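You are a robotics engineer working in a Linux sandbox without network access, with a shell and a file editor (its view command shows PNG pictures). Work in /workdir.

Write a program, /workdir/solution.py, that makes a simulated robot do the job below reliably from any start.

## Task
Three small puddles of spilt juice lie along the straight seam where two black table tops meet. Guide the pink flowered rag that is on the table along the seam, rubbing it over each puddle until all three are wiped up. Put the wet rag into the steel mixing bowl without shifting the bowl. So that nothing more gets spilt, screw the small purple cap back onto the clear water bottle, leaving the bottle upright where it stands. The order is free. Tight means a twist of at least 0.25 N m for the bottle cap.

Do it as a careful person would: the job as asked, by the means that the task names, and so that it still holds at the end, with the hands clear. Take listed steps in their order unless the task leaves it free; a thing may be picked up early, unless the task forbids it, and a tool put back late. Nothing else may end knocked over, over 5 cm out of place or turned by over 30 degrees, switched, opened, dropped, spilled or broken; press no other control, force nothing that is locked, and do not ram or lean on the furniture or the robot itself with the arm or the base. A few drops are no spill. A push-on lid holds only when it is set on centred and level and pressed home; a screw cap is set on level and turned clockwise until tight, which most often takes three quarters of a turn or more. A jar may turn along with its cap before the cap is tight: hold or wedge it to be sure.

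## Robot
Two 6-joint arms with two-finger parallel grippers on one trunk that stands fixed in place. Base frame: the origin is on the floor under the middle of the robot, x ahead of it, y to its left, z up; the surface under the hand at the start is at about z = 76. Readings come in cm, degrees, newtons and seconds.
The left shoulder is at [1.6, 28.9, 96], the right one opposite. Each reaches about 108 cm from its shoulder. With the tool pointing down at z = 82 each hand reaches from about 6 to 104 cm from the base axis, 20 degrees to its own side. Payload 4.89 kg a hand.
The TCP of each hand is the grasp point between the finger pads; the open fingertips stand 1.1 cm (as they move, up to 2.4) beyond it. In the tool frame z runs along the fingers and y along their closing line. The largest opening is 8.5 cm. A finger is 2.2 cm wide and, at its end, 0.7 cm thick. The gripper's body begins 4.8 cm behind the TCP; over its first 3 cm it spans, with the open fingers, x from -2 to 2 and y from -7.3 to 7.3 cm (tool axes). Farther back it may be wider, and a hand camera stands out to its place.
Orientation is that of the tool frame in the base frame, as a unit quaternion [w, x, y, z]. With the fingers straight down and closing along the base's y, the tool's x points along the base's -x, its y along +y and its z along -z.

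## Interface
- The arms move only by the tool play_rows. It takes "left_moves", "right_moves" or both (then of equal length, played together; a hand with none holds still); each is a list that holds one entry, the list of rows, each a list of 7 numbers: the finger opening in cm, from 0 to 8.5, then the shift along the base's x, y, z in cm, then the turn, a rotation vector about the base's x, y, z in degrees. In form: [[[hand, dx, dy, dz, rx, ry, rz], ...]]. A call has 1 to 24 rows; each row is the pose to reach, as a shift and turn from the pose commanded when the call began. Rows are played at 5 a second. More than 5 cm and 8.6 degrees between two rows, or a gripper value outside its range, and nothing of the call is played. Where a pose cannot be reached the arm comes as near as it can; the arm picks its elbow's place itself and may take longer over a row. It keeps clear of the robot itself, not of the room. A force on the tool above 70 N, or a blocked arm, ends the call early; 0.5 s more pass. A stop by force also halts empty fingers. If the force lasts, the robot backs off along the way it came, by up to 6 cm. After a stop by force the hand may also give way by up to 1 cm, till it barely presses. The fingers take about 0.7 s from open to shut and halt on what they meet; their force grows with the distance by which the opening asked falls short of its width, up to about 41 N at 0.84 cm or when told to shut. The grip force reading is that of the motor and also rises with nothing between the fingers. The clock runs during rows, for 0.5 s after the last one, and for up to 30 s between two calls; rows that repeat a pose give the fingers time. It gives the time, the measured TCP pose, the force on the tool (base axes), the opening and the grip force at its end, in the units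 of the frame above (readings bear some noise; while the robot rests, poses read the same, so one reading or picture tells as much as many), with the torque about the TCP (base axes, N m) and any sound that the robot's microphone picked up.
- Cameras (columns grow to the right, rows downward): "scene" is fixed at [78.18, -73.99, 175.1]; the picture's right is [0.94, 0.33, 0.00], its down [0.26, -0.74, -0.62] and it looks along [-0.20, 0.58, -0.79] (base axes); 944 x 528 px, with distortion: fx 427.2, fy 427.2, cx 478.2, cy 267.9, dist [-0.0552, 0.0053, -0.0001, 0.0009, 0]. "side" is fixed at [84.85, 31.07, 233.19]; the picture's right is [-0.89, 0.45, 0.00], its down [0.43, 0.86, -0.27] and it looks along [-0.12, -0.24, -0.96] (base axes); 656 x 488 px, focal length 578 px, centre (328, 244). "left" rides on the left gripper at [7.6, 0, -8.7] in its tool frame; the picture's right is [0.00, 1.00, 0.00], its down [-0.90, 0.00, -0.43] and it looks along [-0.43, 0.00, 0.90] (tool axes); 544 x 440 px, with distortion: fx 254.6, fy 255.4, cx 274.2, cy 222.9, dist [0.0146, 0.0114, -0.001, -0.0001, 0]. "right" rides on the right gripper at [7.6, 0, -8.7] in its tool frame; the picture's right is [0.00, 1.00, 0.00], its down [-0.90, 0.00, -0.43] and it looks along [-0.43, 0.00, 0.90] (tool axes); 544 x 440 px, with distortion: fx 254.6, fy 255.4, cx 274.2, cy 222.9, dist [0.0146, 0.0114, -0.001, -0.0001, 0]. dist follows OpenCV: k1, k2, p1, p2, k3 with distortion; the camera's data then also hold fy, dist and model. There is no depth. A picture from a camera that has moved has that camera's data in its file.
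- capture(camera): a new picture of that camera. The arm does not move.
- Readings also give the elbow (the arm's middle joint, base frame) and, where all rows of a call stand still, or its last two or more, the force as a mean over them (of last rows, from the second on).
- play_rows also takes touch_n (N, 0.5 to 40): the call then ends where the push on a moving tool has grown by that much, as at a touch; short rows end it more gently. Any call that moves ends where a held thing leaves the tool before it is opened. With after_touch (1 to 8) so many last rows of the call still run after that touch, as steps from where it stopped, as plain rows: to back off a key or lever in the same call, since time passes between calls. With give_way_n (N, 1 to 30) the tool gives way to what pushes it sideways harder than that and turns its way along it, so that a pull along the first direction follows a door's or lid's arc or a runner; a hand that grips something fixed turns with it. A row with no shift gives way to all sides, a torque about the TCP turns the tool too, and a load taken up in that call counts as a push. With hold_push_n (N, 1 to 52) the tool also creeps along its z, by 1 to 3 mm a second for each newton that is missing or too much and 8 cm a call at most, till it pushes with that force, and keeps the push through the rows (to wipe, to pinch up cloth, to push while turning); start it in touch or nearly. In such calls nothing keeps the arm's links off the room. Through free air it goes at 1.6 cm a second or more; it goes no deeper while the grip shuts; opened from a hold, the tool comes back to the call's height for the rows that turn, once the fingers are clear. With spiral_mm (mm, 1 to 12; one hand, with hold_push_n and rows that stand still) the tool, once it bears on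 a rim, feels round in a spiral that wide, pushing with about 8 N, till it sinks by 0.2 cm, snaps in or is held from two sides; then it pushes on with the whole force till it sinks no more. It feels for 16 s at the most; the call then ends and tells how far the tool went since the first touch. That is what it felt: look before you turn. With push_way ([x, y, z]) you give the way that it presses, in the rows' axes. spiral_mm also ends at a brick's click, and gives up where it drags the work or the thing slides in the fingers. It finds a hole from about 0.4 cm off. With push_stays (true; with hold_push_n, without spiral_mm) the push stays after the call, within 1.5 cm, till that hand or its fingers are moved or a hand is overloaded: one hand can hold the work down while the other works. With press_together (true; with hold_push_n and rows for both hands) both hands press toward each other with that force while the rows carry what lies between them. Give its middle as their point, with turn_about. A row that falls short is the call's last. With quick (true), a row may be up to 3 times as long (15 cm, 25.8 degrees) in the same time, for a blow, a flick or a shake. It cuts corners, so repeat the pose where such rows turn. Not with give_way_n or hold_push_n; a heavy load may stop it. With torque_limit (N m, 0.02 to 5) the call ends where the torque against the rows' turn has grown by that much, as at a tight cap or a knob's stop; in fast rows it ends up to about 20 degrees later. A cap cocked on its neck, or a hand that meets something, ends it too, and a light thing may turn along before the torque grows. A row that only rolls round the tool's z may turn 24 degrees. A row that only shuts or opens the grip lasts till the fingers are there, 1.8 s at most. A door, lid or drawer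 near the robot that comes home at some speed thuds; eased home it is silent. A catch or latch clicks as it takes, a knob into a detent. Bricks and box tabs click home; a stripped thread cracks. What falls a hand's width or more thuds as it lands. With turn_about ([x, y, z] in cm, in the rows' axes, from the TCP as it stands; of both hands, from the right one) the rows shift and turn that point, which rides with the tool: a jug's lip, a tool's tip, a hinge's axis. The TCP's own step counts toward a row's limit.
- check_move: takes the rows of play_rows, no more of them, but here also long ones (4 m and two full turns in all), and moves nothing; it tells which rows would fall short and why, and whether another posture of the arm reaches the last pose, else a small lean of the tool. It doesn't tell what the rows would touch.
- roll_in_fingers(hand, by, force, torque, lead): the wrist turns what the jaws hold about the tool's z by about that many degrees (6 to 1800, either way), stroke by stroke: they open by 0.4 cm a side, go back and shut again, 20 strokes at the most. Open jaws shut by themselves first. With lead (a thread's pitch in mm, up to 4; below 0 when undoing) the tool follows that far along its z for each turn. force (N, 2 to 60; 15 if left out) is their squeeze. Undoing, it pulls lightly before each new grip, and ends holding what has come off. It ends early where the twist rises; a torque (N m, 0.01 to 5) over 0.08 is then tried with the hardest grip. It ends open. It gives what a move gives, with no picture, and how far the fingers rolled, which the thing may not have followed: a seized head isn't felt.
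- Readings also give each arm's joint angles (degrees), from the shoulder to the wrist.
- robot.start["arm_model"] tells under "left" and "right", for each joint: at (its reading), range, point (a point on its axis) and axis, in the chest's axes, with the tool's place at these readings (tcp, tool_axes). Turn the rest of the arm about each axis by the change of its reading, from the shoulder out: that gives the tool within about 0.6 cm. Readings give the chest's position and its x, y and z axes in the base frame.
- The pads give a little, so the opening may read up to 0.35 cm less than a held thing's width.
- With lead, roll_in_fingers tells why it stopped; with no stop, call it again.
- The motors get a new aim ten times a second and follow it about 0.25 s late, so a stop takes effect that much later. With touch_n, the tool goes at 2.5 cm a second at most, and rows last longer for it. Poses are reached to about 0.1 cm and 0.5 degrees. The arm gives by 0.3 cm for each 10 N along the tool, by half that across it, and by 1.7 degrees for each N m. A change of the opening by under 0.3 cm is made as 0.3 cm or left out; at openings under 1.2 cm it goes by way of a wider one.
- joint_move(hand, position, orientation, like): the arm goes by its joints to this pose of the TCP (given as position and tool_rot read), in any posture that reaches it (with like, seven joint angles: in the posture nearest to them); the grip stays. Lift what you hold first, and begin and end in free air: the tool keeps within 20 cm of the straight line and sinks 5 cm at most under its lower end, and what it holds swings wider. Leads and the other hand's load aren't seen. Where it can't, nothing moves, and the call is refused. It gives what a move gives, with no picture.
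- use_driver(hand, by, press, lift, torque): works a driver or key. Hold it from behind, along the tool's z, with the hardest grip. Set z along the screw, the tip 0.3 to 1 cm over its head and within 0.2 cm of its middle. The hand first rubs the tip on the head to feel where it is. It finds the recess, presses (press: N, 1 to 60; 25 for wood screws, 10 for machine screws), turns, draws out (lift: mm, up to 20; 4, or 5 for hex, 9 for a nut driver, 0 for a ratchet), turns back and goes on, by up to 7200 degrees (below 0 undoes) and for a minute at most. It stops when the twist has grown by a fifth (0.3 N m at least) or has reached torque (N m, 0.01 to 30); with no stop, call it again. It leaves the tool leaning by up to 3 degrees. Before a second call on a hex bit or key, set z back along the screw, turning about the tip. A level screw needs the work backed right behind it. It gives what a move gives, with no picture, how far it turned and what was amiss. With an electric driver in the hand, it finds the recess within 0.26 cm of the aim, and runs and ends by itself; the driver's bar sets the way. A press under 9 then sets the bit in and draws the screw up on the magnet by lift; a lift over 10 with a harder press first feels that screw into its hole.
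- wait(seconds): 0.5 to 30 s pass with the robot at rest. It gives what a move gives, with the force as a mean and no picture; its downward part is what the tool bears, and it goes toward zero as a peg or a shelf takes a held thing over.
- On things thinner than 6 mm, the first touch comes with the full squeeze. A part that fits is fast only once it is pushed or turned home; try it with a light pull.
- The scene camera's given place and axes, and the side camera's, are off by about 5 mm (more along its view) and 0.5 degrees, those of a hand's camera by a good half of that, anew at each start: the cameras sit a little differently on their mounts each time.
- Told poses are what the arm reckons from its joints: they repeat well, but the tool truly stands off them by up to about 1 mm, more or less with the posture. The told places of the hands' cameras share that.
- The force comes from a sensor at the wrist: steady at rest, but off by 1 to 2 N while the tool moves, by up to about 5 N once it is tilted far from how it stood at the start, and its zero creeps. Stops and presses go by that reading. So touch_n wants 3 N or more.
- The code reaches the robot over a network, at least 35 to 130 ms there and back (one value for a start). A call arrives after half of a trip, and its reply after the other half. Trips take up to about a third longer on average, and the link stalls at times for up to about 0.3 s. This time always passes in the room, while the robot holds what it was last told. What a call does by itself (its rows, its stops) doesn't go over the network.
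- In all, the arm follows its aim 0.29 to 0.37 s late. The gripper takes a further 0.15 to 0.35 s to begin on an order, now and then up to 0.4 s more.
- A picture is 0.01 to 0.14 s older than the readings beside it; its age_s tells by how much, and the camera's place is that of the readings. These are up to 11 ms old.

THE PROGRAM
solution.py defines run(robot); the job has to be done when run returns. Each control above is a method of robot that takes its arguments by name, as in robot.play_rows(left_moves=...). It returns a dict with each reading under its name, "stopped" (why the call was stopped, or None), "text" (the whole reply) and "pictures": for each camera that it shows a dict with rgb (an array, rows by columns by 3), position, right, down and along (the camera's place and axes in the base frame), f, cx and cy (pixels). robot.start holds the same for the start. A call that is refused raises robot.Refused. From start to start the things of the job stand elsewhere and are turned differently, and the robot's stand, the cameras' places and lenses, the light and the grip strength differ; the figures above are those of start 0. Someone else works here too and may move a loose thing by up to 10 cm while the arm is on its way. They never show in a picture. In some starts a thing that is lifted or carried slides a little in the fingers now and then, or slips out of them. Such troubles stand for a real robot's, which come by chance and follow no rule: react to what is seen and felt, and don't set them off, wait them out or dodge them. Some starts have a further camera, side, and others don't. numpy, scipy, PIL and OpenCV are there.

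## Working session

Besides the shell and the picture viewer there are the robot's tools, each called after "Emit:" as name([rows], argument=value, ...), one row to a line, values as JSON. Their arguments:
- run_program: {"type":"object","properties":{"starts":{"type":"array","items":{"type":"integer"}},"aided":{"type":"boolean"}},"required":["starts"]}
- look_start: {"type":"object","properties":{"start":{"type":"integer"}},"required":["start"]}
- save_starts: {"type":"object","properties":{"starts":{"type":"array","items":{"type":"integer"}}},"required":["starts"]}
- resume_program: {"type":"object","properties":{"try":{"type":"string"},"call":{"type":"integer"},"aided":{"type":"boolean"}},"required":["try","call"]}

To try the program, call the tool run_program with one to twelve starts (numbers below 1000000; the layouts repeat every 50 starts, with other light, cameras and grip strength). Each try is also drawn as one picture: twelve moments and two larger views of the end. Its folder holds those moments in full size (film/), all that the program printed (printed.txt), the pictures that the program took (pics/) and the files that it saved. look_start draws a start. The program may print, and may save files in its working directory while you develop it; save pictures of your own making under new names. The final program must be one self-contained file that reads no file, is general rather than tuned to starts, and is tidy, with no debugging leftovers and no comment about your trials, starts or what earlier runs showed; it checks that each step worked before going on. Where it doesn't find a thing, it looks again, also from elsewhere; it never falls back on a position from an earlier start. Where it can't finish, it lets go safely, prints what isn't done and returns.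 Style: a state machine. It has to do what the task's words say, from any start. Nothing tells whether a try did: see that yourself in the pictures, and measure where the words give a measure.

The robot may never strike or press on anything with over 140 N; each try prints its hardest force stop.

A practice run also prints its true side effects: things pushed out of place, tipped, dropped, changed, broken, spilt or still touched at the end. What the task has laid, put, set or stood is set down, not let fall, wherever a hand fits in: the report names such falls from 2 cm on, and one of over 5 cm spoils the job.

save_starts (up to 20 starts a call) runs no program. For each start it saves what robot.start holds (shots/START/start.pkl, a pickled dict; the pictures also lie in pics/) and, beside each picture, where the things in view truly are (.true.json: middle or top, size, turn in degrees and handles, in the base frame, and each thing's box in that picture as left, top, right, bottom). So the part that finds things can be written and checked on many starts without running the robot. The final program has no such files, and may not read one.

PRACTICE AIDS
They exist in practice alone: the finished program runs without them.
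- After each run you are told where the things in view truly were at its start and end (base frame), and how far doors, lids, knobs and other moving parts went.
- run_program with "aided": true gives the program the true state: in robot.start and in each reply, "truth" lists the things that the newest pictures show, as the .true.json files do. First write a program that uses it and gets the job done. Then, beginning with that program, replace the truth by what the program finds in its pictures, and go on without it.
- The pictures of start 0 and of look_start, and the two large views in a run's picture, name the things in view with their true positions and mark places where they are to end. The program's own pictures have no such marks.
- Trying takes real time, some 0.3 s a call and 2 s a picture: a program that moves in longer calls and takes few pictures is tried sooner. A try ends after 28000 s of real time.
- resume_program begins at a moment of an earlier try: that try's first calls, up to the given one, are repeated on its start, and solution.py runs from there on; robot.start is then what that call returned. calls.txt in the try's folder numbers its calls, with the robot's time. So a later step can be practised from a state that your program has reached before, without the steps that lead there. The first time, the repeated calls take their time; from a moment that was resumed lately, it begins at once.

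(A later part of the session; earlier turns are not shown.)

View /workdir/dev/sheet_052_0.png

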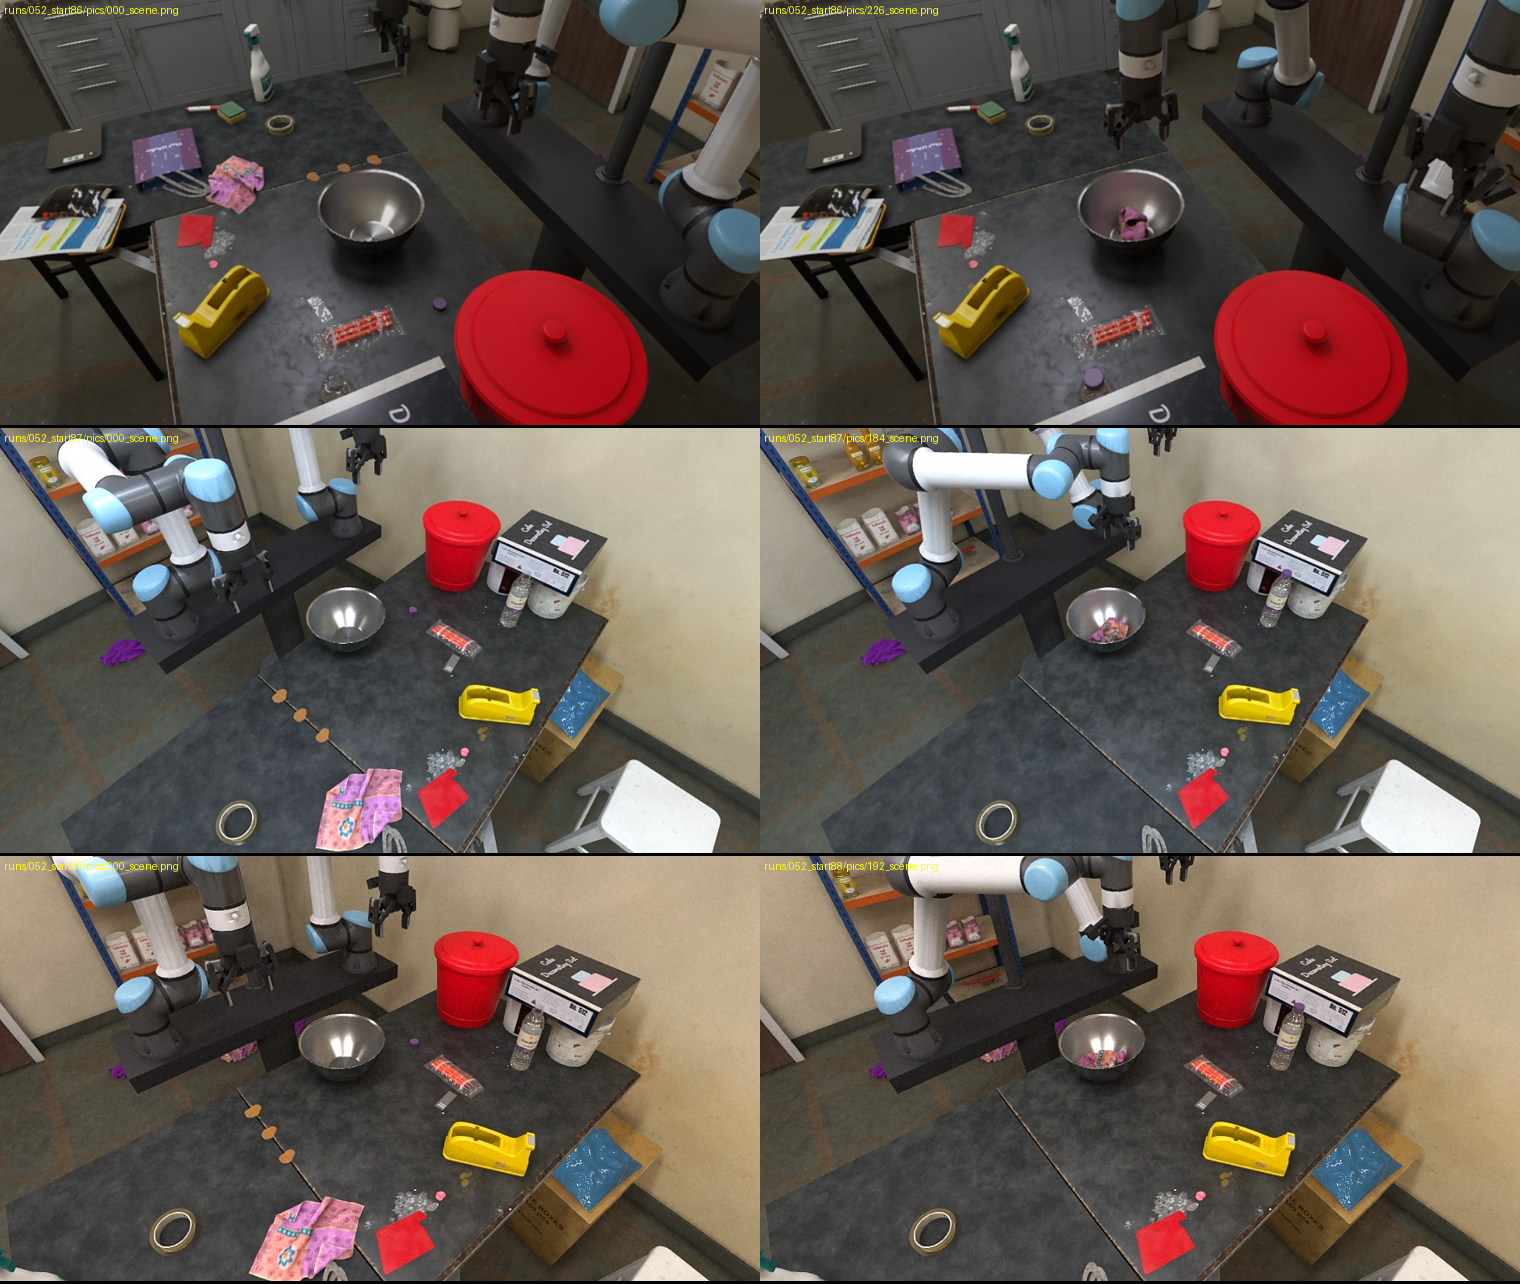

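View /workdir/dev/sheet_052_1.png

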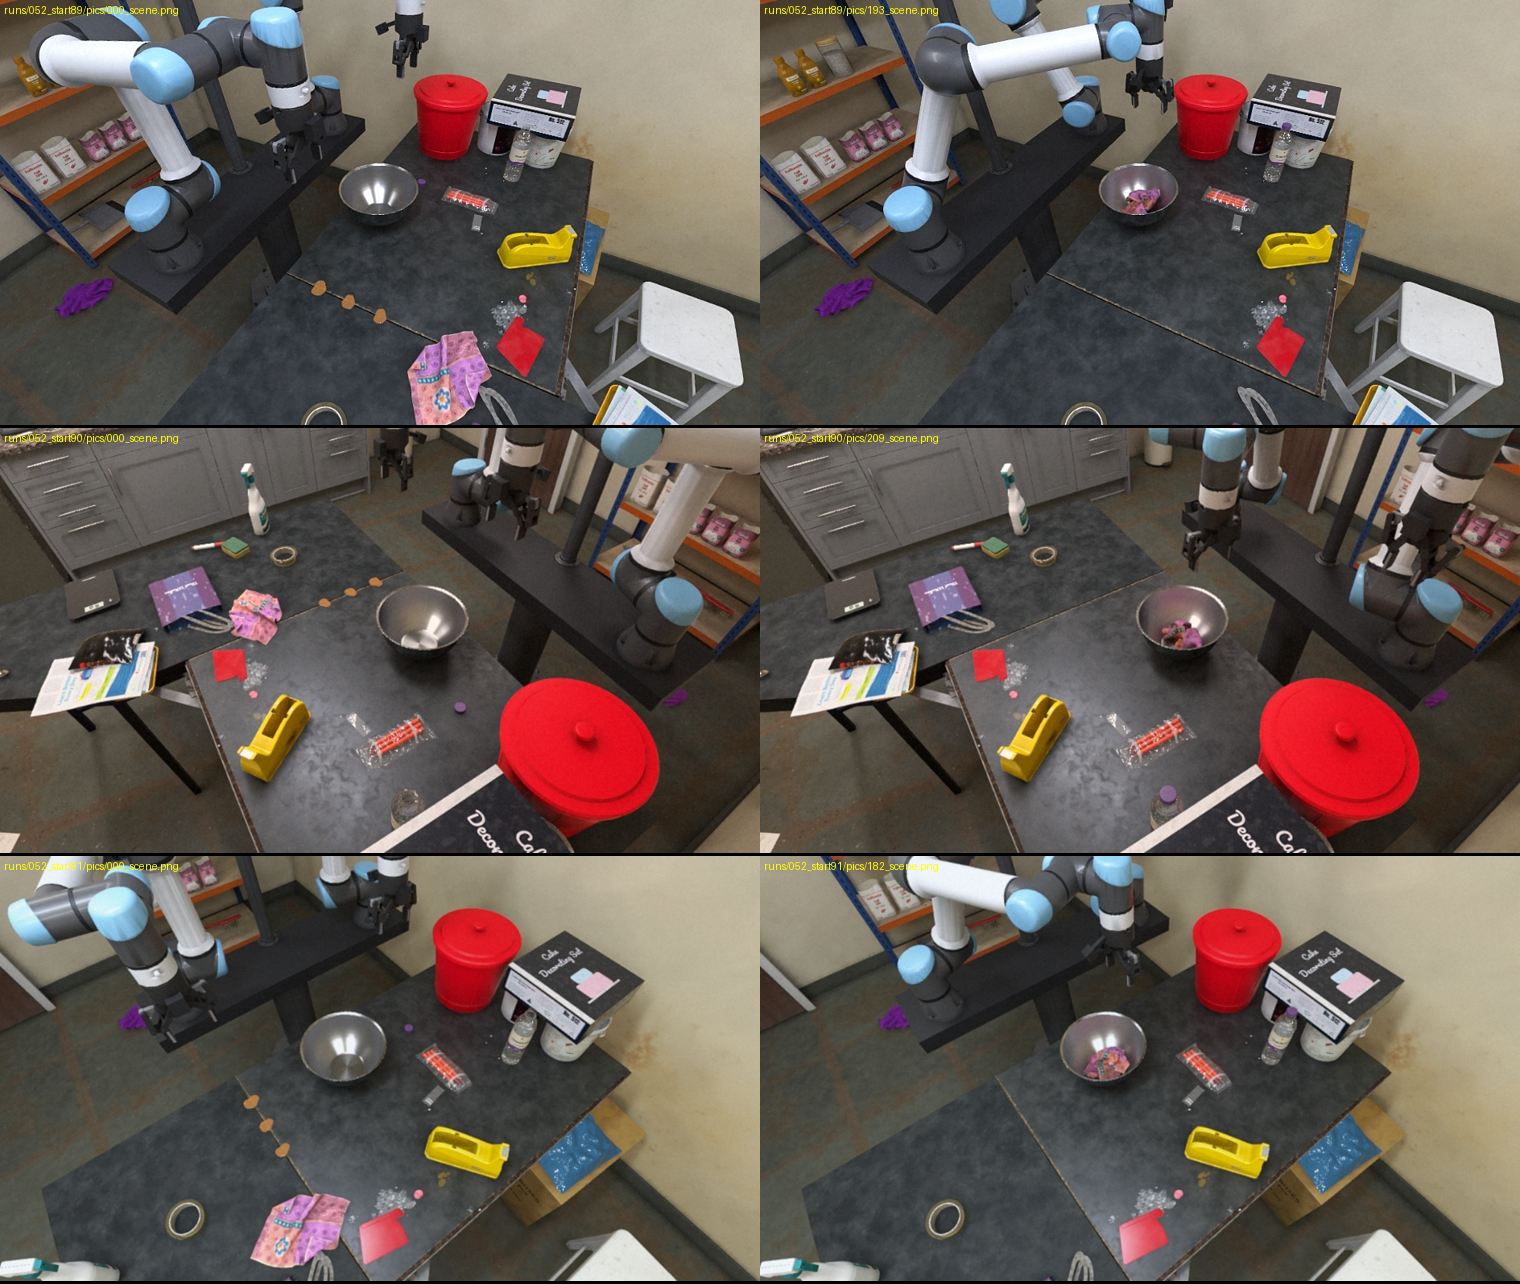

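View /workdir/dev/sheet_052_2.png

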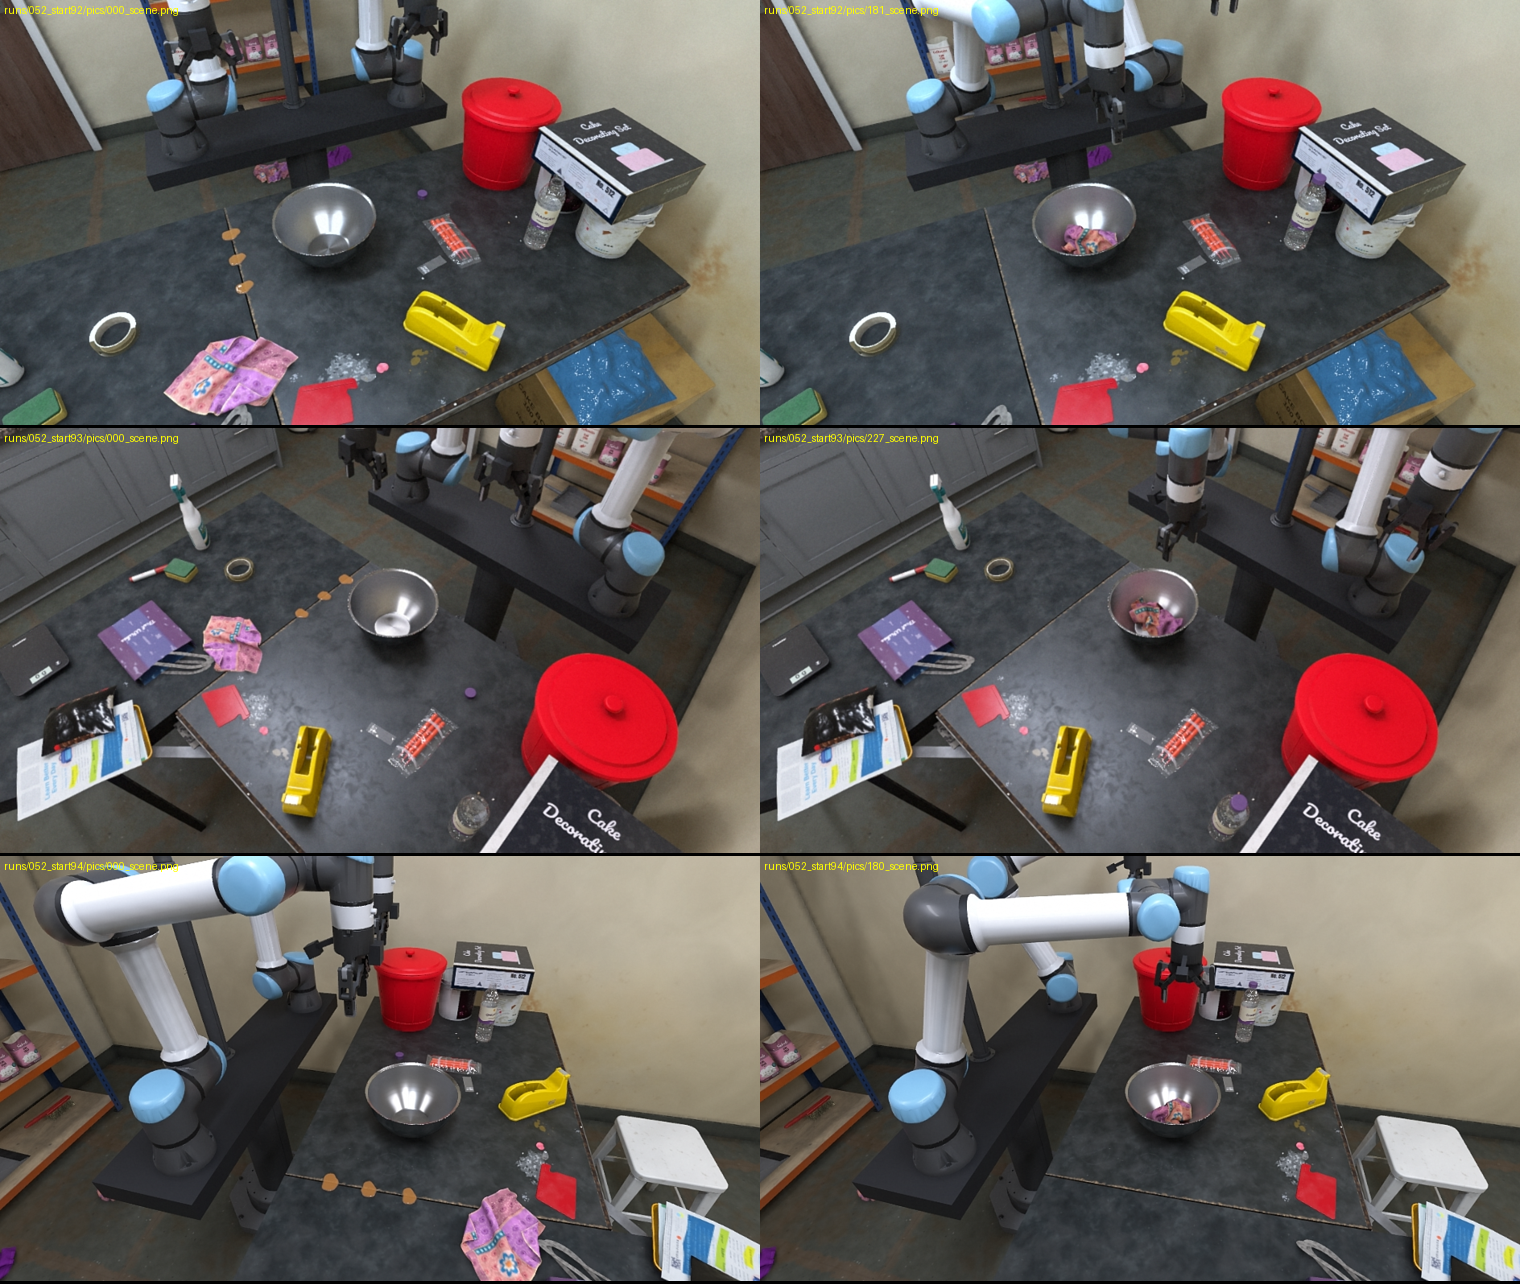

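View /workdir/dev/sheet_052_3.png

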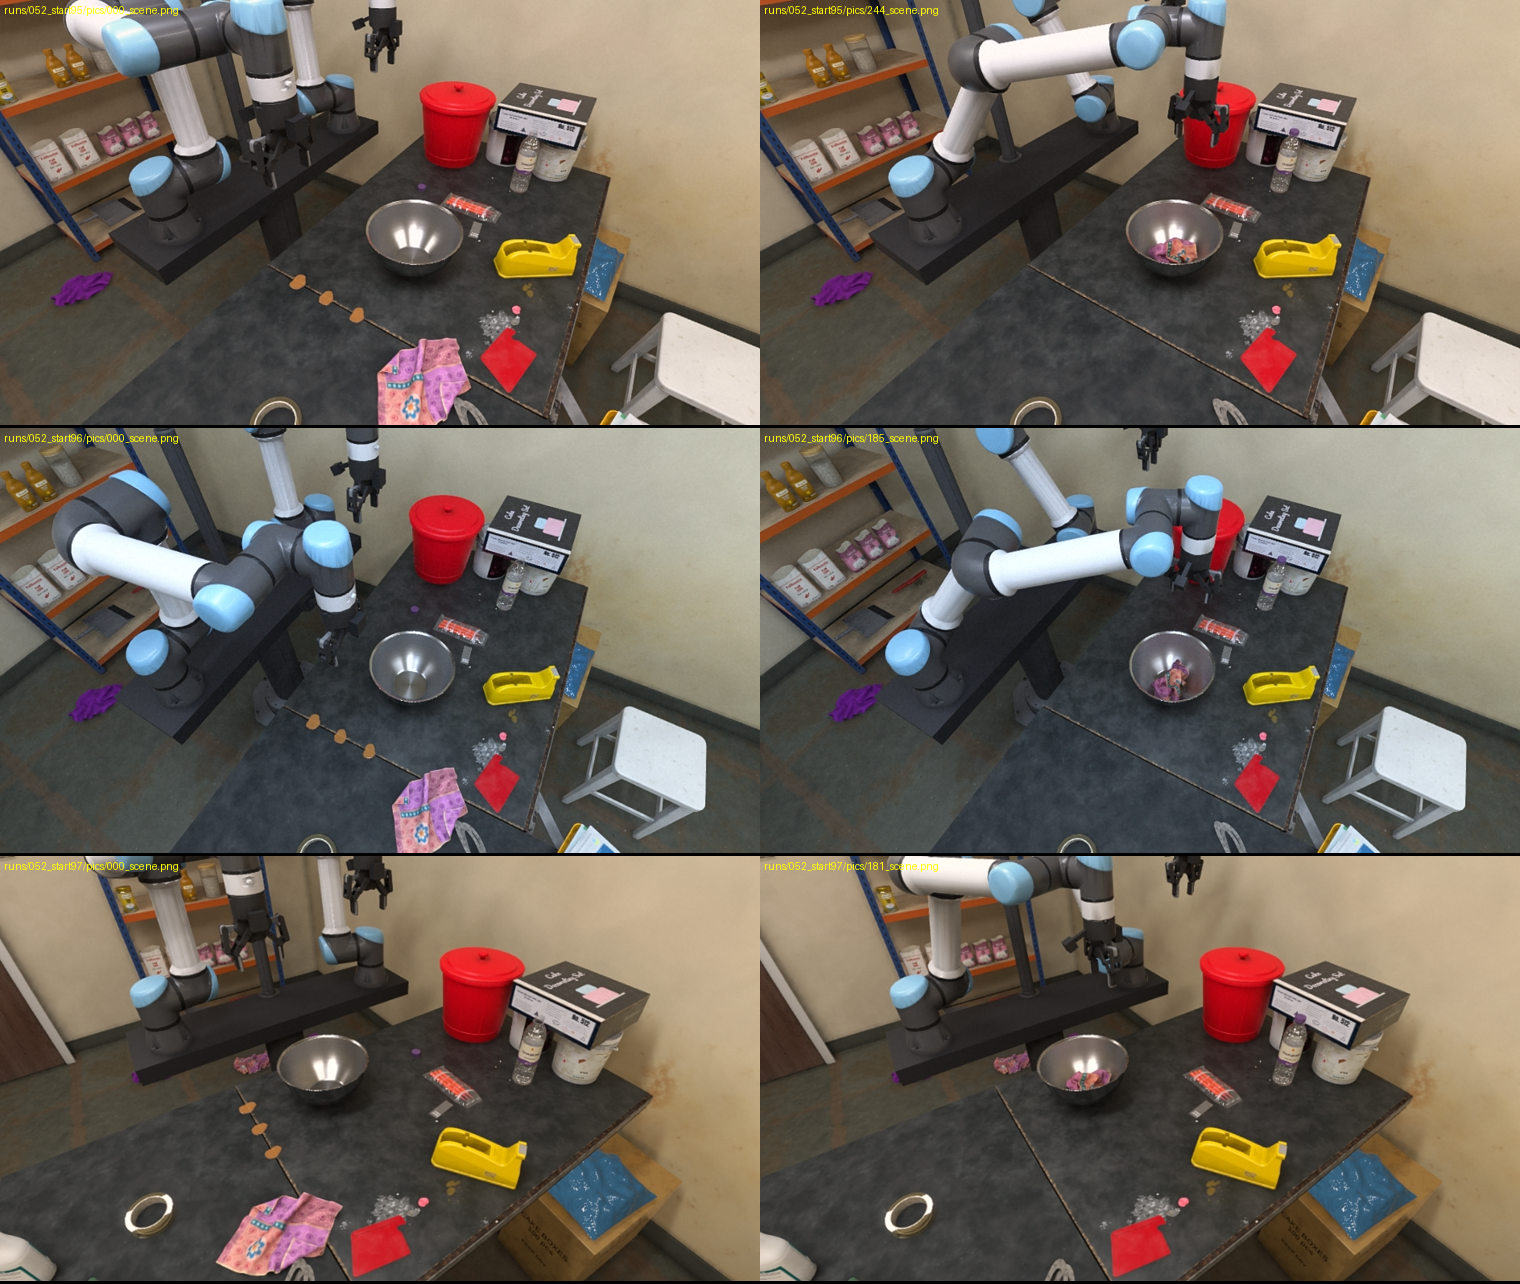

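```bash
cd /workdir && cut -c1-170 runs/052_start93/calls.txt | sed -n 1,230p
```

```text
1 2.2 s play_rows
2 4.1 s play_rows
3 4.2 s capture
4 4.2 s capture
5 4.3 s capture
6 7.8 s play_rows
7 7.9 s capture
8 8.0 s capture
9 8.1 s capture
10 11.6 s play_rows
11 11.7 s capture
12 11.7 s capture
13 11.8 s capture
14 15.2 s play_rows
15 15.3 s capture
16 15.5 s capture
17 15.6 s capture
18 15.6 s capture
19 15.7 s capture
20 19.2 s play_rows
21 24.2 s play_rows
22 24.3 s capture
23 24.3 s capture
24 26.2 s play_rows
25 26.3 s capture
26 29.2 s play_rows
27 30.9 s play_rows
28 32.7 s play_rows
29 33.6 s play_rows
30 35.6 s play_rows
31 36.7 s play_rows
32 38.2 s play_rows
33 39.1 s play_rows
34 41.7 s play_rows
35 43.6 s play_rows
36 44.7 s play_rows
37 46.5 s play_rows
38 51.1 s play_rows
39 53.4 s play_rows
40 53.4 s capture
41 53.5 s capture
42 55.3 s play_rows
43 55.3 s capture
44 57.2 s play_rows
45 58.9 s play_rows
46 60.7 s play_rows
47 61.6 s play_rows
48 63.7 s play_rows
49 65.5 s play_rows
50 68.6 s play_rows
51 70.5 s play_rows
52 70.5 s capture
53 72.0 s play_rows
54 73.1 s play_rows
55 75.6 s play_rows
56 77.5 s play_rows
57 79.4 s play_rows
58 80.5 s play_rows
59 80.5 s capture
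60 83.2 s play_rows
61 83.3 s capture
62 85.5 s play_rows
63 85.5 s capture
64 87.8 s play_rows
65 87.9 s capture
66 90.0 s play_rows
67 90.1 s capture
68 90.4 s capture
69 92.0 s play_rows
70 94.2 s play_rows
71 94.3 s capture
72 95.8 s play_rows
73 96.6 s play_rows
74 99.0 s play_rows
75 99.0 s capture
76 100.5 s play_rows
77 101.4 s play_rows
78 102.3 s play_rows
79 103.2 s play_rows
80 104.2 s play_rows
81 105.0 s play_rows
82 105.9 s play_rows
83 106.8 s play_rows
84 107.6 s play_rows
85 110.0 s play_rows
86 110.0 s capture
87 111.5 s play_rows
88 112.4 s play_rows
89 113.3 s play_rows
90 114.1 s play_rows
91 115.0 s play_rows
92 115.9 s play_rows
93 116.8 s play_rows
94 117.6 s play_rows
95 119.9 s play_rows
96 120.0 s capture
97 121.3 s play_rows
98 122.1 s play_rows
99 123.0 s play_rows
100 123.9 s play_rows
101 124.8 s play_rows
102 125.6 s play_rows
103 126.5 s play_rows
104 127.4 s play_rows
105 128.2 s play_rows
106 132.0 s play_rows
107 132.0 s capture
108 134.7 s play_rows
109 138.6 s play_rows
110 140.5 s play_rows
111 142.3 s play_rows
112 143.3 s play_rows
113 146.8 s play_rows
114 148.9 s play_rows
115 148.9 s capture
116 150.1 s play_rows
117 151.8 s play_rows
118 153.0 s play_rows
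119 154.3 s play_rows
120 159.8 s play_rows
121 161.2 s play_rows
122 163.0 s play_rows
123 164.8 s play_rows
124 165.9 s play_rows
125 170.3 s play_rows
126 170.3 s capture
127 172.8 s play_rows
128 174.2 s play_rows
129 175.4 s play_rows
130 177.3 s play_rows
131 178.6 s play_rows
132 180.1 s play_rows
133 180.1 s capture
134 181.3 s play_rows
135 183.4 s play_rows
136 184.7 s play_rows
137 185.9 s play_rows
138 187.2 s play_rows
139 188.5 s play_rows
140 189.9 s play_rows
141 191.2 s play_rows
142 192.3 s play_rows
143 193.4 s play_rows
144 195.5 s play_rows
145 195.6 s capture
146 196.9 s play_rows
147 198.1 s play_rows
148 201.5 s play_rows
149 204.0 s play_rows
150 204.1 s capture
151 204.2 s capture
152 204.3 s capture
153 208.5 s play_rows
154 208.5 s capture
155 208.6 s capture
156 210.7 s play_rows
157 212.2 s play_rows
158 212.3 s capture
159 213.2 s play_rows
160 215.7 s play_rows
161 217.2 s play_rows
162 224.3 s play_rows
163 226.8 s play_rows
164 229.9 s play_rows
165 230.0 s capture
166 230.1 s capture
167 232.3 s play_rows
168 234.5 s play_rows
169 239.8 s play_rows
170 245.0 s play_rows
171 245.9 s play_rows
172 251.2 s play_rows
173 252.4 s play_rows
174 257.7 s play_rows
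175 259.0 s play_rows
176 264.3 s play_rows
177 265.5 s play_rows
178 270.8 s play_rows
179 271.9 s play_rows
180 277.1 s play_rows
181 282.2 s play_rows
182 284.3 s play_rows
183 287.4 s play_rows
184 287.4 s capture
185 290.5 s play_rows
186 290.6 s capture
187 290.7 s capture
188 291.8 s play_rows
189 291.9 s capture
190 291.9 s capture
191 300.3 s play_rows
192 302.9 s play_rows
193 304.6 s play_rows
194 306.3 s play_rows
195 307.6 s play_rows
196 307.7 s capture
197 307.7 s capture
```

```bash
cd /workdir && grep -n "^class \|^def \|    def " solution.py | sed -n 1,200p; grep -n -i "debug\|trial\|start [0-9]\|earlier run\|truth\|open(" solution.py
```

```text
29:def unit(vector):
33:def at(xy, z):
37:def heading(degrees):
43:def around(xy, half):
47:def grid(area, cell, z):
52:def disc(radius):
57:class Stuck(Exception):
61:class Slipped(Exception):
67:class View:
70:    def __init__(self, picture):
83:    def project(self, points):
94:    def pixels(self, places, image=None):
100:    def sample(self, points):
103:    def sharpness(self, xy):
108:def is_juice(tones):
113:def is_purple(tones):
122:def is_pink(tones):
127:def is_vivid(tones):
132:def is_red(tones):
136:def patches(mask, points):
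149:def agree(sightings, within):
163:def find_puddles(views):
187:def rag_patches(view):
203:def find_rag(views):
209:def rag_grips(view):
219:def best_cell(scores, points):
224:def ring_kernel(inner, outer, cell):
231:def find_bowl(views):
252:def find_bucket(views):
270:def cap_sightings(view):
283:def find_caps(views):
288:def label_scores(view, points):
292:    def share(test, heights, sides=(-40, 0, 40), radius=BOTTLE_RADIUS):
296:    def cream(tones):
307:def find_bottle(views, ruled_out=()):
319:def label_outline(view, circle):
338:def steepest_falls(view, image, places, normals, reach):
348:def fit_bottle(view, near):
352:    def contrast(circle):
357:    def misfit(circle):
369:def fit_held_cap(view, position, rotation):
375:    def outline(mouth, wider=0.0):
378:    def misfit(mouth):
381:    def contrast(mouth):
398:def quarter_turns(view, cap):
409:def wears_cap(view, bottle):
415:def bare_table(view, points):
423:def juice_left(view, puddles):
442:def rag_in_bowl(view, bowl):
451:def rag_over_rim(view, bowl):
459:def turn(vector):
463:def turn_between(start, end):
467:def pointing(yaw, lean=0.0):
472:def yaw_of(rotation):
476:def part_way(start, end, part, bow):
484:def on_table(place, tool):
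489:def drawn_back(place, tool, height):
498:class Linkage:
505:    def __init__(self, start, side):
517:    def chain(self, angles):
525:    def joints(self, position, rotation):
538:    def balls(self, position, rotation):
551:    def clearance(self, position, rotation, obstacles):
566:    def least_gap(self, start, end, obstacles, bow=0.0):
572:    def within_reach(self, position, rotation):
588:class Arm:
591:    def __init__(self, robot, side, reading):
597:    def read(self, name):
601:    def position(self):
605:    def rotation(self):
609:    def yaw(self):
613:    def width(self):
617:    def fingertips(self):
620:    def play(self, shift=(0, 0, 0), rotate=(0, 0, 0), rows=1, **options):
633:    def move(self, position, rotation=None, step=4.5, **options):
639:    def fly(self, position, rotation, step=4.5):
650:    def rise(self, height, step=4.5):
653:    def grip(self, opening):
657:    def hold(self, least_width, most_width):
663:    def push(self, force, rows=5):
666:    def feel(self, position, step):
670:    def settle(self, position, rotation, within=0.04):
679:    def travel(self, position, rotation, obstacles, step, lowest):
700:class State(enum.Enum):
735:class Job:
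736:    def __init__(self, robot):
757:    def run(self):
777:    def look(self, *cameras):
780:    def look_ahead(self, arm):
788:    def obstacles(self):
795:    def room(self, arm, place, tool):
800:    def send(self, arm, position, rotation, step=4.5, lowest=27):
803:    def park(self, arm):
806:    def other(self, arm):
809:    def free_hands(self):
817:    def search(self, finder, what, views, arms):
831:    def best_grip(self, arm, place, leans, yaws, room):
843:    def put_down(self, arm, position, rotation, lowest=27):
851:    def let_go(self):
865:    def survey(self):
876:    def find_bottle(self):
897:    def find_cap(self):
898:        def likeliest(views):
910:    def yaws_tried(self, place):
913:    def upright_yaw(self, place, room):
920:    def rolling_hand(self, place, room):
927:    def free_spots(self):
942:    def approach_cap(self, arm, tool):
958:    def sight_cap(self, view, within):
965:    def grasp_cap(self, arm, tool, leeway):
983:    def pinch_cap(arm, least_width=CAP_HEIGHT):
989:    def shift_cap(self):
1019:    def roll_cap(self):
1041:    def take_cap(self):
1073:    def return_cap(self):
1078:    def uncap_bottle(self):
1093:    def follow_cap(self, view):
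1103:    def sight_bottle(self, height):
1126:    def bottle_seen(self, view):
1132:    def aim_cap(self):
1137:    def seat_cap(self):
1162:    def cap_caught(self, place):
1166:    def lift_cap(self):
1186:    def over_cap(self, yaw, gap):
1191:    def start_thread(self):
1206:    def touch_cap(self, yaw):
1222:    def press(self, force):
1237:    def twist_cap(self, force, angle, step, twist):
1254:    def run_down(self):
1260:    def tighten(self):
1270:    def check_cap(self):
1283:    def find_rag(self):
1294:    def take_rag(self):
1325:    def seam(self):
1330:    def wipe(self):
1352:    def check_seam(self):
1363:    def stow_rag(self):
1376:    def check_bowl(self):
1387:def run(robot):
```

Emit:
run_program(starts=[1200,1203,1207,1211,1214,1218,1222,1224,1227,1230,1233,1249])

```text
start 1200: the program ran to its end; ended at 279 s after 164 calls; force stops 0; side effects: none; picture: runs/053_start1200/film.png
truly, at the start (base frame, cm): spare flowered rag middle [91.3, -47.1, 76.7], its own corners [[92.7, -32.9, 76.1], [85.5, -47.9, 76.2], [89.2, -60.9, 76.2], [94.5, -45.6, 78.5]], 41% lying open; steel mixing bowl middle [60.2, -11.1, 82.2], turned -50.0 degrees; water bottle middle [87.2, 36.1, 87.8], turned 38.0 degrees; bucket lid middle [55.6, 45.3, 103.8], turned 90.0 degrees; bottle cap middle [57.0, 17.0, 76.7], turned 90.0 degrees
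truly, at the end (base frame, cm): spare flowered rag middle [59.2, -11.3, 78.6], its own corners [[58.4, -16.9, 77.1], [54.9, -17.3, 79.7], [62.2, -16.0, 76.4], [58.0, -4.2, 78.2]], 15% lying open; steel mixing bowl middle [60.2, -11.1, 82.2], turned -50.0 degrees; water bottle middle [87.3, 36.0, 87.8], turned 41.0 degrees; bucket lid middle [55.6, 45.3, 103.8], turned 90.0 degrees; red bucket middle [55.6, 45.3, 88.8], turned 90.0 degrees; torn wrapper middle [82.1, 6.3, 76.0], its own corners [[84.1, 2.7, 76.0], [82.9, 10.4, 76.0], [80.1, 10.0, 76.1], [81.3, 2.3, 76.0]], 100% lying open; birthday candle pack middle [76.7, 15.8, 76.9], turned 90.0 degrees
truly, parts that move: carton lid turns from 0 (shut) to 115 (open) degrees: -0 at the start, -0 to -0 on the way, -0 at the end; glaze pail handle turns from 0 (shut) to 236 (open) degrees: -0 at the start, -0 to -0 on the way, -0 at the end
After 260 degrees the cap withstands a twist of 0.33 N m.
The job is done.

start 1203: the program ran to its end; ended at 349 s after 228 calls; force stops 0; side effects: none; picture: runs/053_start1203/film.png
truly, at the start (base frame, cm): spare flowered rag middle [86.3, -47.1, 76.7], its own corners [[87.7, -32.9, 76.1], [80.5, -47.9, 76.2], [84.2, -60.9, 76.2], [89.5, -45.6, 78.5]], 41% lying open; steel mixing bowl middle [54.4, -11.8, 82.2], turned 122.0 degrees; water bottle middle [82.2, 36.1, 87.8], turned 38.0 degrees; bucket lid middle [50.6, 45.3, 103.8], turned 90.0 degrees
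truly, at the end (base frame, cm): spare flowered rag middle [53.7, -11.6, 78.8], its own corners [[51.6, -13.5, 76.4], [52.4, -17.8, 77.3], [58.8, -13.4, 76.5], [53.1, -6.8, 77.2]], 16% lying open; steel mixing bowl middle [54.4, -11.8, 82.2], turned 122.0 degrees; water bottle middle [82.7, 36.0, 87.8], turned 22.0 degrees; bucket lid middle [50.6, 45.3, 103.8], turned 90.0 degrees; red bucket middle [50.6, 45.3, 88.8], turned 90.0 degrees; birthday candle pack middle [71.7, 15.8, 76.9], turned 90.0 degrees; torn wrapper middle [77.1, 6.3, 76.0], its own corners [[79.1, 2.7, 76.0], [77.9, 10.4, 76.0], [75.1, 10.0, 76.1], [76.3, 2.3, 76.0]], 100% lying open
truly, parts that move: carton lid turns from 0 (shut) to 115 (open) degrees: -0 at the start, -0 to -0 on the way, -0 at the end
Something slipped out of the fingers at SHIFT_CAP; looking for it.
After 276 degrees the cap withstands a twist of 0.33 N m.
The job is done.

start 1207: the program ran to its end; ended at 309 s after 198 calls; force stops 0; side effects: none; picture: runs/053_start1207/film.png
truly, at the start (base frame, cm): spare flowered rag middle [91.3, -37.1, 76.7], its own corners [[92.7, -22.9, 76.1], [85.5, -37.9, 76.2], [89.2, -50.9, 76.2], [94.5, -35.6, 78.5]], 41% lying open; steel mixing bowl middle [57.1, -3.9, 82.2], turned -158.0 degrees; water bottle middle [87.2, 46.1, 87.8], turned 38.0 degrees; bucket lid middle [55.6, 55.3, 103.8], turned 90.0 degrees; bottle cap middle [57.0, 27.0, 76.7], turned 90.0 degrees; birthday candle pack middle [76.7, 25.8, 76.9], turned 90.0 degrees
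truly, at the end (base frame, cm): spare flowered rag middle [57.5, -2.4, 78.7], its own corners [[56.0, -9.3, 76.4], [57.7, -11.1, 78.7], [61.7, 0.4, 77.2], [56.6, 4.7, 79.8]], 16% lying open; steel mixing bowl middle [57.1, -3.9, 82.2], turned -158.0 degrees; water bottle middle [87.6, 45.9, 87.8], turned 38.0 degrees; bucket lid middle [55.6, 55.3, 103.8], turned 90.0 degrees; red bucket middle [55.6, 55.3, 88.8], turned 90.0 degrees; birthday candle pack middle [76.7, 25.8, 76.9], turned 90.0 degrees; torn wrapper middle [82.1, 16.3, 76.0], its own corners [[84.1, 12.7, 76.0], [82.9, 20.4, 76.0], [80.1, 20.0, 76.1], [81.3, 12.3, 76.0]], 100% lying open
truly, parts that move: carton lid turns from 0 (shut) to 115 (open) degrees: -0 at the start, -0 to -0 on the way, -0 at the end; glaze pail handle turns from 0 (shut) to 236 (open) degrees: -0 at the start, -0 to -0 on the way, -0 at the end
After 262 degrees the cap withstands a twist of 0.33 N m.
The job is done.

start 1211: the program ran to its end; ended at 267 s after 151 calls; force stops 0; side effects: none; picture: runs/053_start1211/film.png
truly, at the start (base frame, cm): spare flowered rag middle [91.3, -47.1, 76.7], its own corners [[92.7, -32.9, 76.1], [85.5, -47.9, 76.2], [89.2, -60.9, 76.2], [94.5, -45.6, 78.5]], 41% lying open; steel mixing bowl middle [50.3, -14.3, 82.2], turned 163.0 degrees; water bottle middle [87.2, 36.1, 87.8], turned 38.0 degrees; bucket lid middle [55.6, 45.3, 103.8], turned 90.0 degrees; bottle cap middle [57.0, 17.0, 76.7], turned 90.0 degrees; red bucket middle [55.6, 45.3, 88.8], turned 90.0 degrees; birthday candle pack middle [76.7, 15.9, 76.9], turned 90.0 degrees
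truly, at the end (base frame, cm): spare flowered rag middle [48.8, -12.7, 79.1], its own corners [[49.0, -19.4, 76.4], [49.4, -21.3, 78.8], [51.6, -12.4, 76.4], [48.5, -7.9, 78.5]], 15% lying open; steel mixing bowl middle [50.3, -14.3, 82.2], turned 163.0 degrees; water bottle middle [87.5, 36.1, 87.8], turned 41.0 degrees; bucket lid middle [55.6, 45.3, 103.8], turned 90.0 degrees; red bucket middle [55.6, 45.3, 88.8], turned 90.0 degrees
truly, parts that move: carton lid turns from 0 (shut) to 115 (open) degrees: -0 at the start, -0 to -0 on the way, -0 at the end; glaze pail handle turns from 0 (shut) to 236 (open) degrees: -0 at the start, -0 to -0 on the way, -0 at the end
After 260 degrees the cap withstands a twist of 0.33 N m.
The job is done.

start 1214: the program ran to its end; ended at 298 s after 180 calls; force stops 0; side effects: none; picture: runs/053_start1214/film.png
truly, at the start (base frame, cm): spare flowered rag middle [86.3, -47.1, 76.7], its own corners [[87.7, -32.9, 76.1], [80.5, -47.9, 76.2], [84.2, -60.9, 76.2], [89.5, -45.6, 78.5]], 41% lying open; steel mixing bowl middle [66.0, -17.6, 82.2], turned -170.0 degrees; water bottle middle [82.2, 36.1, 87.8], turned 38.0 degrees; bucket lid middle [50.6, 45.3, 103.8], turned 90.0 degrees; bottle cap middle [52.0, 17.0, 76.7], turned 90.0 degrees; birthday candle pack middle [71.7, 15.9, 76.9], turned 90.0 degrees; red bucket middle [50.6, 45.3, 88.8], turned 90.0 degrees; torn wrapper middle [77.1, 6.3, 76.0], its own corners [[79.1, 2.7, 76.0], [77.9, 10.4, 76.0], [75.1, 10.0, 76.1], [76.3, 2.3, 76.0]], 100% lying open
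truly, at the end (base frame, cm): spare flowered rag middle [66.0, -16.6, 78.8], its own corners [[64.2, -22.2, 76.5], [63.1, -22.4, 76.5], [68.5, -16.8, 76.4], [64.2, -11.0, 78.0]], 15% lying open; steel mixing bowl middle [66.0, -17.6, 82.2], turned -170.0 degrees; water bottle middle [82.3, 36.1, 87.8], turned 36.0 degrees; bucket lid middle [50.6, 45.3, 103.8], turned 90.0 degrees; red bucket middle [50.6, 45.3, 88.8], turned 90.0 degrees; torn wrapper middle [77.1, 6.3, 76.0], its own corners [[79.1, 2.7, 76.0], [77.9, 10.4, 76.0], [75.1, 10.0, 76.1], [76.3, 2.3, 76.0]], 100% lying open; birthday candle pack middle [71.7, 15.9, 76.9], turned 90.0 degrees
truly, parts that move: carton lid turns from 0 (shut) to 115 (open) degrees: -0 at the start, -0 to -0 on the way, -0 at the end; glaze pail handle turns from 0 (shut) to 236 (open) degrees: -0 at the start, -0 to -0 on the way, -0 at the end
After 263 degrees the cap withstands a twist of 0.33 N m.
The job is done.

start 1218: the program ran to its end; ended at 271 s after 159 calls; force stops 0; side effects: none; picture: runs/053_start1218/film.png
truly, at the start (base frame, cm): spare flowered rag middle [91.3, -37.1, 76.7], its own corners [[92.7, -22.9, 76.1], [85.5, -37.9, 76.2], [89.2, -50.9, 76.2], [94.5, -35.6, 78.5]], 41% lying open; steel mixing bowl middle [51.9, 3.0, 82.2], turned -97.0 degrees; water bottle middle [87.2, 46.1, 87.8], turned 38.0 degrees
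truly, at the end (base frame, cm): spare flowered rag middle [51.8, 3.7, 78.8], its own corners [[49.6, 1.1, 76.4], [50.1, -4.3, 78.6], [52.9, 3.6, 76.5], [50.4, 6.8, 76.4]], 15% lying open; steel mixing bowl middle [51.9, 3.0, 82.2], turned -97.0 degrees; water bottle middle [87.1, 46.0, 87.8], turned 39.0 degrees; bucket lid middle [55.6, 55.3, 103.8], turned 90.0 degrees; red bucket middle [55.6, 55.3, 88.8], turned 90.0 degrees
truly, parts that move: carton lid turns from 0 (shut) to 115 (open) degrees: -0 at the start, -0 to -0 on the way, -0 at the end; glaze pail handle turns from 0 (shut) to 236 (open) degrees: -0 at the start, -0 to -0 on the way, -0 at the end
After 260 degrees the cap withstands a twist of 0.33 N m.
The job is done.

start 1222: the program ran to its end; ended at 273 s after 164 calls; force stops 0; side effects: none; picture: runs/053_start1222/film.png
truly, at the start (base frame, cm): spare flowered rag middle [91.3, -37.1, 76.7], its own corners [[92.7, -22.9, 76.1], [85.5, -37.9, 76.2], [89.2, -50.9, 76.2], [94.5, -35.6, 78.5]], 41% lying open; steel mixing bowl middle [69.0, -6.4, 82.2], turned -77.0 degrees; water bottle middle [87.2, 46.1, 87.8], turned 38.0 degrees; bucket lid middle [55.6, 55.3, 103.8], turned 90.0 degrees
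truly, at the end (base frame, cm): spare flowered rag middle [67.5, -6.6, 78.8], its own corners [[67.6, -13.2, 79.4], [64.2, -14.2, 80.4], [70.1, -7.1, 76.4], [69.7, -3.0, 77.8]], 17% lying open; steel mixing bowl middle [69.0, -6.4, 82.2], turned -77.0 degrees; water bottle middle [87.4, 45.9, 87.8], turned 39.0 degrees; bucket lid middle [55.6, 55.3, 103.8], turned 90.0 degrees; torn wrapper middle [82.1, 16.3, 76.0], its own corners [[84.1, 12.7, 76.0], [82.9, 20.4, 76.0], [80.1, 20.0, 76.1], [81.3, 12.3, 76.0]], 100% lying open; rear old tape scrap middle [94.5, 9.4, 79.0], turned 34.0 degrees; red bucket middle [55.6, 55.3, 88.8], turned 90.0 degrees; birthday candle pack middle [76.7, 25.8, 76.9], turned 90.0 degrees
truly, parts that move: carton lid turns from 0 (shut) to 115 (open) degrees: -0 at the start, -0 to -0 on the way, -0 at the end
After 259 degrees the cap withstands a twist of 0.33 N m.
The job is done.

start 1224: the program ran to its end; ended at 338 s after 175 calls; force stops 0; side effects: none; picture: runs/053_start1224/film.png
truly, at the start (base frame, cm): spare flowered rag middle [91.3, -47.1, 76.7], its own corners [[92.7, -32.9, 76.1], [85.5, -47.9, 76.2], [89.2, -60.9, 76.2], [94.5, -45.6, 78.5]], 41% lying open; steel mixing bowl middle [58.6, -11.6, 82.2], turned 180.0 degrees; water bottle middle [87.2, 36.1, 87.8], turned 38.0 degrees; bucket lid middle [55.6, 45.3, 103.8], turned 90.0 degrees; red bucket middle [55.6, 45.3, 88.8], turned 90.0 degrees; bottle cap middle [57.0, 17.0, 76.7], turned 90.0 degrees
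truly, at the end (base frame, cm): spare flowered rag middle [56.9, -12.5, 78.7], its own corners [[56.5, -19.4, 79.2], [54.9, -19.9, 80.8], [60.3, -13.7, 76.5], [56.3, -7.5, 76.5]], 15% lying open; steel mixing bowl middle [58.6, -11.6, 82.2], turned 180.0 degrees; water bottle middle [87.3, 36.1, 87.8], turned 39.0 degrees; bucket lid middle [55.6, 45.3, 103.8], turned 90.0 degrees; red bucket middle [55.6, 45.3, 88.8], turned 90.0 degrees; birthday candle pack middle [76.7, 15.9, 76.9], turned 90.0 degrees; torn wrapper middle [82.1, 6.3, 76.0], its own corners [[84.1, 2.7, 76.0], [82.9, 10.4, 76.0], [80.1, 10.0, 76.1], [81.3, 2.3, 76.0]], 100% lying open
truly, parts that move: carton lid turns from 0 (shut) to 115 (open) degrees: -0 at the start, -0 to -0 on the way, -0 at the end
After 259 degrees the cap withstands a twist of 0.33 N m.
The job is done.

start 1227: the program ran to its end; ended at 261 s after 157 calls; force stops 0; side effects: none; picture: runs/053_start1227/film.png
truly, at the start (base frame, cm): spare flowered rag middle [91.3, -37.1, 76.7], its own corners [[92.7, -22.9, 76.1], [85.5, -37.9, 76.2], [89.2, -50.9, 76.2], [94.5, -35.6, 78.5]], 41% lying open; steel mixing bowl middle [64.0, -9.9, 82.2], turned 90.0 degrees; water bottle middle [87.2, 46.1, 87.8], turned 38.0 degrees; bucket lid middle [55.6, 55.3, 103.8], turned 90.0 degrees; bottle cap middle [57.0, 27.0, 76.7], turned 90.0 degrees
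truly, at the end (base frame, cm): spare flowered rag middle [63.6, -10.3, 79.0], its own corners [[61.9, -16.8, 78.2], [62.7, -19.1, 80.8], [64.9, -7.3, 77.1], [66.1, -4.9, 76.6]], 16% lying open; steel mixing bowl middle [64.0, -9.9, 82.2], turned 90.0 degrees; water bottle middle [87.4, 45.8, 87.8], turned 41.0 degrees; bucket lid middle [55.6, 55.3, 103.8], turned 90.0 degrees; red bucket middle [55.6, 55.3, 88.8], turned 90.0 degrees; torn wrapper middle [82.1, 16.3, 76.0], its own corners [[84.1, 12.7, 76.0], [82.9, 20.4, 76.0], [80.1, 20.0, 76.1], [81.3, 12.3, 76.0]], 100% lying open
truly, parts that move: carton lid turns from 0 (shut) to 115 (open) degrees: -0 at the start, -0 to -0 on the way, -0 at the end
After 258 degrees the cap withstands a twist of 0.33 N m.
The job is done.

start 1230: the program ran to its end; ended at 263 s after 153 calls; force stops 0; side effects: none; picture: runs/053_start1230/film.png
truly, at the start (base frame, cm): spare flowered rag middle [96.3, -42.1, 76.7], its own corners [[97.7, -27.9, 76.1], [90.5, -42.9, 76.2], [94.2, -55.9, 76.2], [99.5, -40.6, 78.5]], 41% lying open; steel mixing bowl middle [64.9, -9.7, 82.2], turned 99.0 degrees; water bottle middle [92.2, 41.1, 87.8], turned 38.0 degrees; bucket lid middle [60.6, 50.3, 103.8], turned 90.0 degrees; bottle cap middle [62.0, 22.0, 76.7], turned 90.0 degrees; red bucket middle [60.6, 50.3, 88.8], turned 90.0 degrees
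truly, at the end (base frame, cm): spare flowered rag middle [64.0, -9.3, 78.9], its own corners [[64.4, -13.4, 76.4], [63.1, -13.7, 76.4], [65.6, -9.5, 76.4], [62.5, -1.6, 80.7]], 15% lying open; steel mixing bowl middle [64.9, -9.7, 82.2], turned 99.0 degrees; water bottle middle [92.2, 40.9, 87.8], turned 41.0 degrees; bucket lid middle [60.6, 50.3, 103.8], turned 90.0 degrees; red bucket middle [60.6, 50.3, 88.8], turned 90.0 degrees; torn wrapper middle [87.1, 11.3, 76.0], its own corners [[89.1, 7.7, 76.0], [87.9, 15.4, 76.0], [85.1, 15.0, 76.1], [86.3, 7.3, 76.0]], 100% lying open
truly, parts that move: carton lid turns from 0 (shut) to 115 (open) degrees: -0 at the start, -0 to -0 on the way, -0 at the end
After 259 degrees the cap withstands a twist of 0.33 N m.
The job is done.

start 1233: the program ran to its end; ended at 260 s after 158 calls; force stops 0; side effects: none; picture: runs/053_start1233/film.png
truly, at the start (base frame, cm): spare flowered rag middle [86.3, -42.1, 76.7], its own corners [[87.7, -27.9, 76.1], [80.5, -42.9, 76.2], [84.2, -55.9, 76.2], [89.5, -40.6, 78.5]], 41% lying open; steel mixing bowl middle [49.4, -2.8, 82.2], turned -10.0 degrees; water bottle middle [82.2, 41.1, 87.8], turned 38.0 degrees; bucket lid middle [50.6, 50.3, 103.8], turned 90.0 degrees
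truly, at the end (base frame, cm): spare flowered rag middle [49.5, -2.5, 78.8], its own corners [[47.9, -9.8, 78.2], [48.5, -10.3, 78.7], [53.6, -1.9, 77.1], [48.3, 2.9, 78.2]], 16% lying open; steel mixing bowl middle [49.4, -2.8, 82.2], turned -10.0 degrees; water bottle middle [82.3, 41.0, 87.8], turned 38.0 degrees; bucket lid middle [50.6, 50.3, 103.8], turned 90.0 degrees; red bucket middle [50.6, 50.3, 88.8], turned 90.0 degrees; birthday candle pack middle [71.7, 20.8, 76.9], turned 90.0 degrees
truly, parts that move: carton lid turns from 0 (shut) to 115 (open) degrees: -0 at the start, -0 to -0 on the way, -0 at the end
After 259 degrees the cap withstands a twist of 0.33 N m.
The job is done.

start 1249: the program ran to its end; ended at 257 s after 152 calls; force stops 0; side effects: none; picture: runs/053_start1249/film.png
truly, at the start (base frame, cm): spare flowered rag middle [91.3, -37.1, 76.7], its own corners [[92.7, -22.9, 76.1], [85.5, -37.9, 76.2], [89.2, -50.9, 76.2], [94.5, -35.6, 78.5]], 41% lying open; steel mixing bowl middle [50.2, 5.8, 82.2], turned -77.0 degrees; water bottle middle [87.2, 46.1, 87.8], turned 38.0 degrees; bucket lid middle [55.6, 55.3, 103.8], turned 90.0 degrees
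truly, at the end (base frame, cm): spare flowered rag middle [50.3, 5.9, 78.8], its own corners [[47.5, 4.3, 76.5], [47.9, 3.4, 76.8], [52.7, 7.1, 76.5], [50.7, 11.1, 77.8]], 15% lying open; steel mixing bowl middle [50.2, 5.8, 82.2], turned -77.0 degrees; water bottle middle [87.1, 46.0, 87.8], turned 38.0 degrees; bucket lid middle [55.6, 55.3, 103.8], turned 90.0 degrees; red bucket middle [55.6, 55.3, 88.8], turned 90.0 degrees
truly, parts that move: carton lid turns from 0 (shut) to 115 (open) degrees: -0 at the start, -0 to -0 on the way, -0 at the end
After 261 degrees the cap withstands a twist of 0.33 N m.
The job is done.
```

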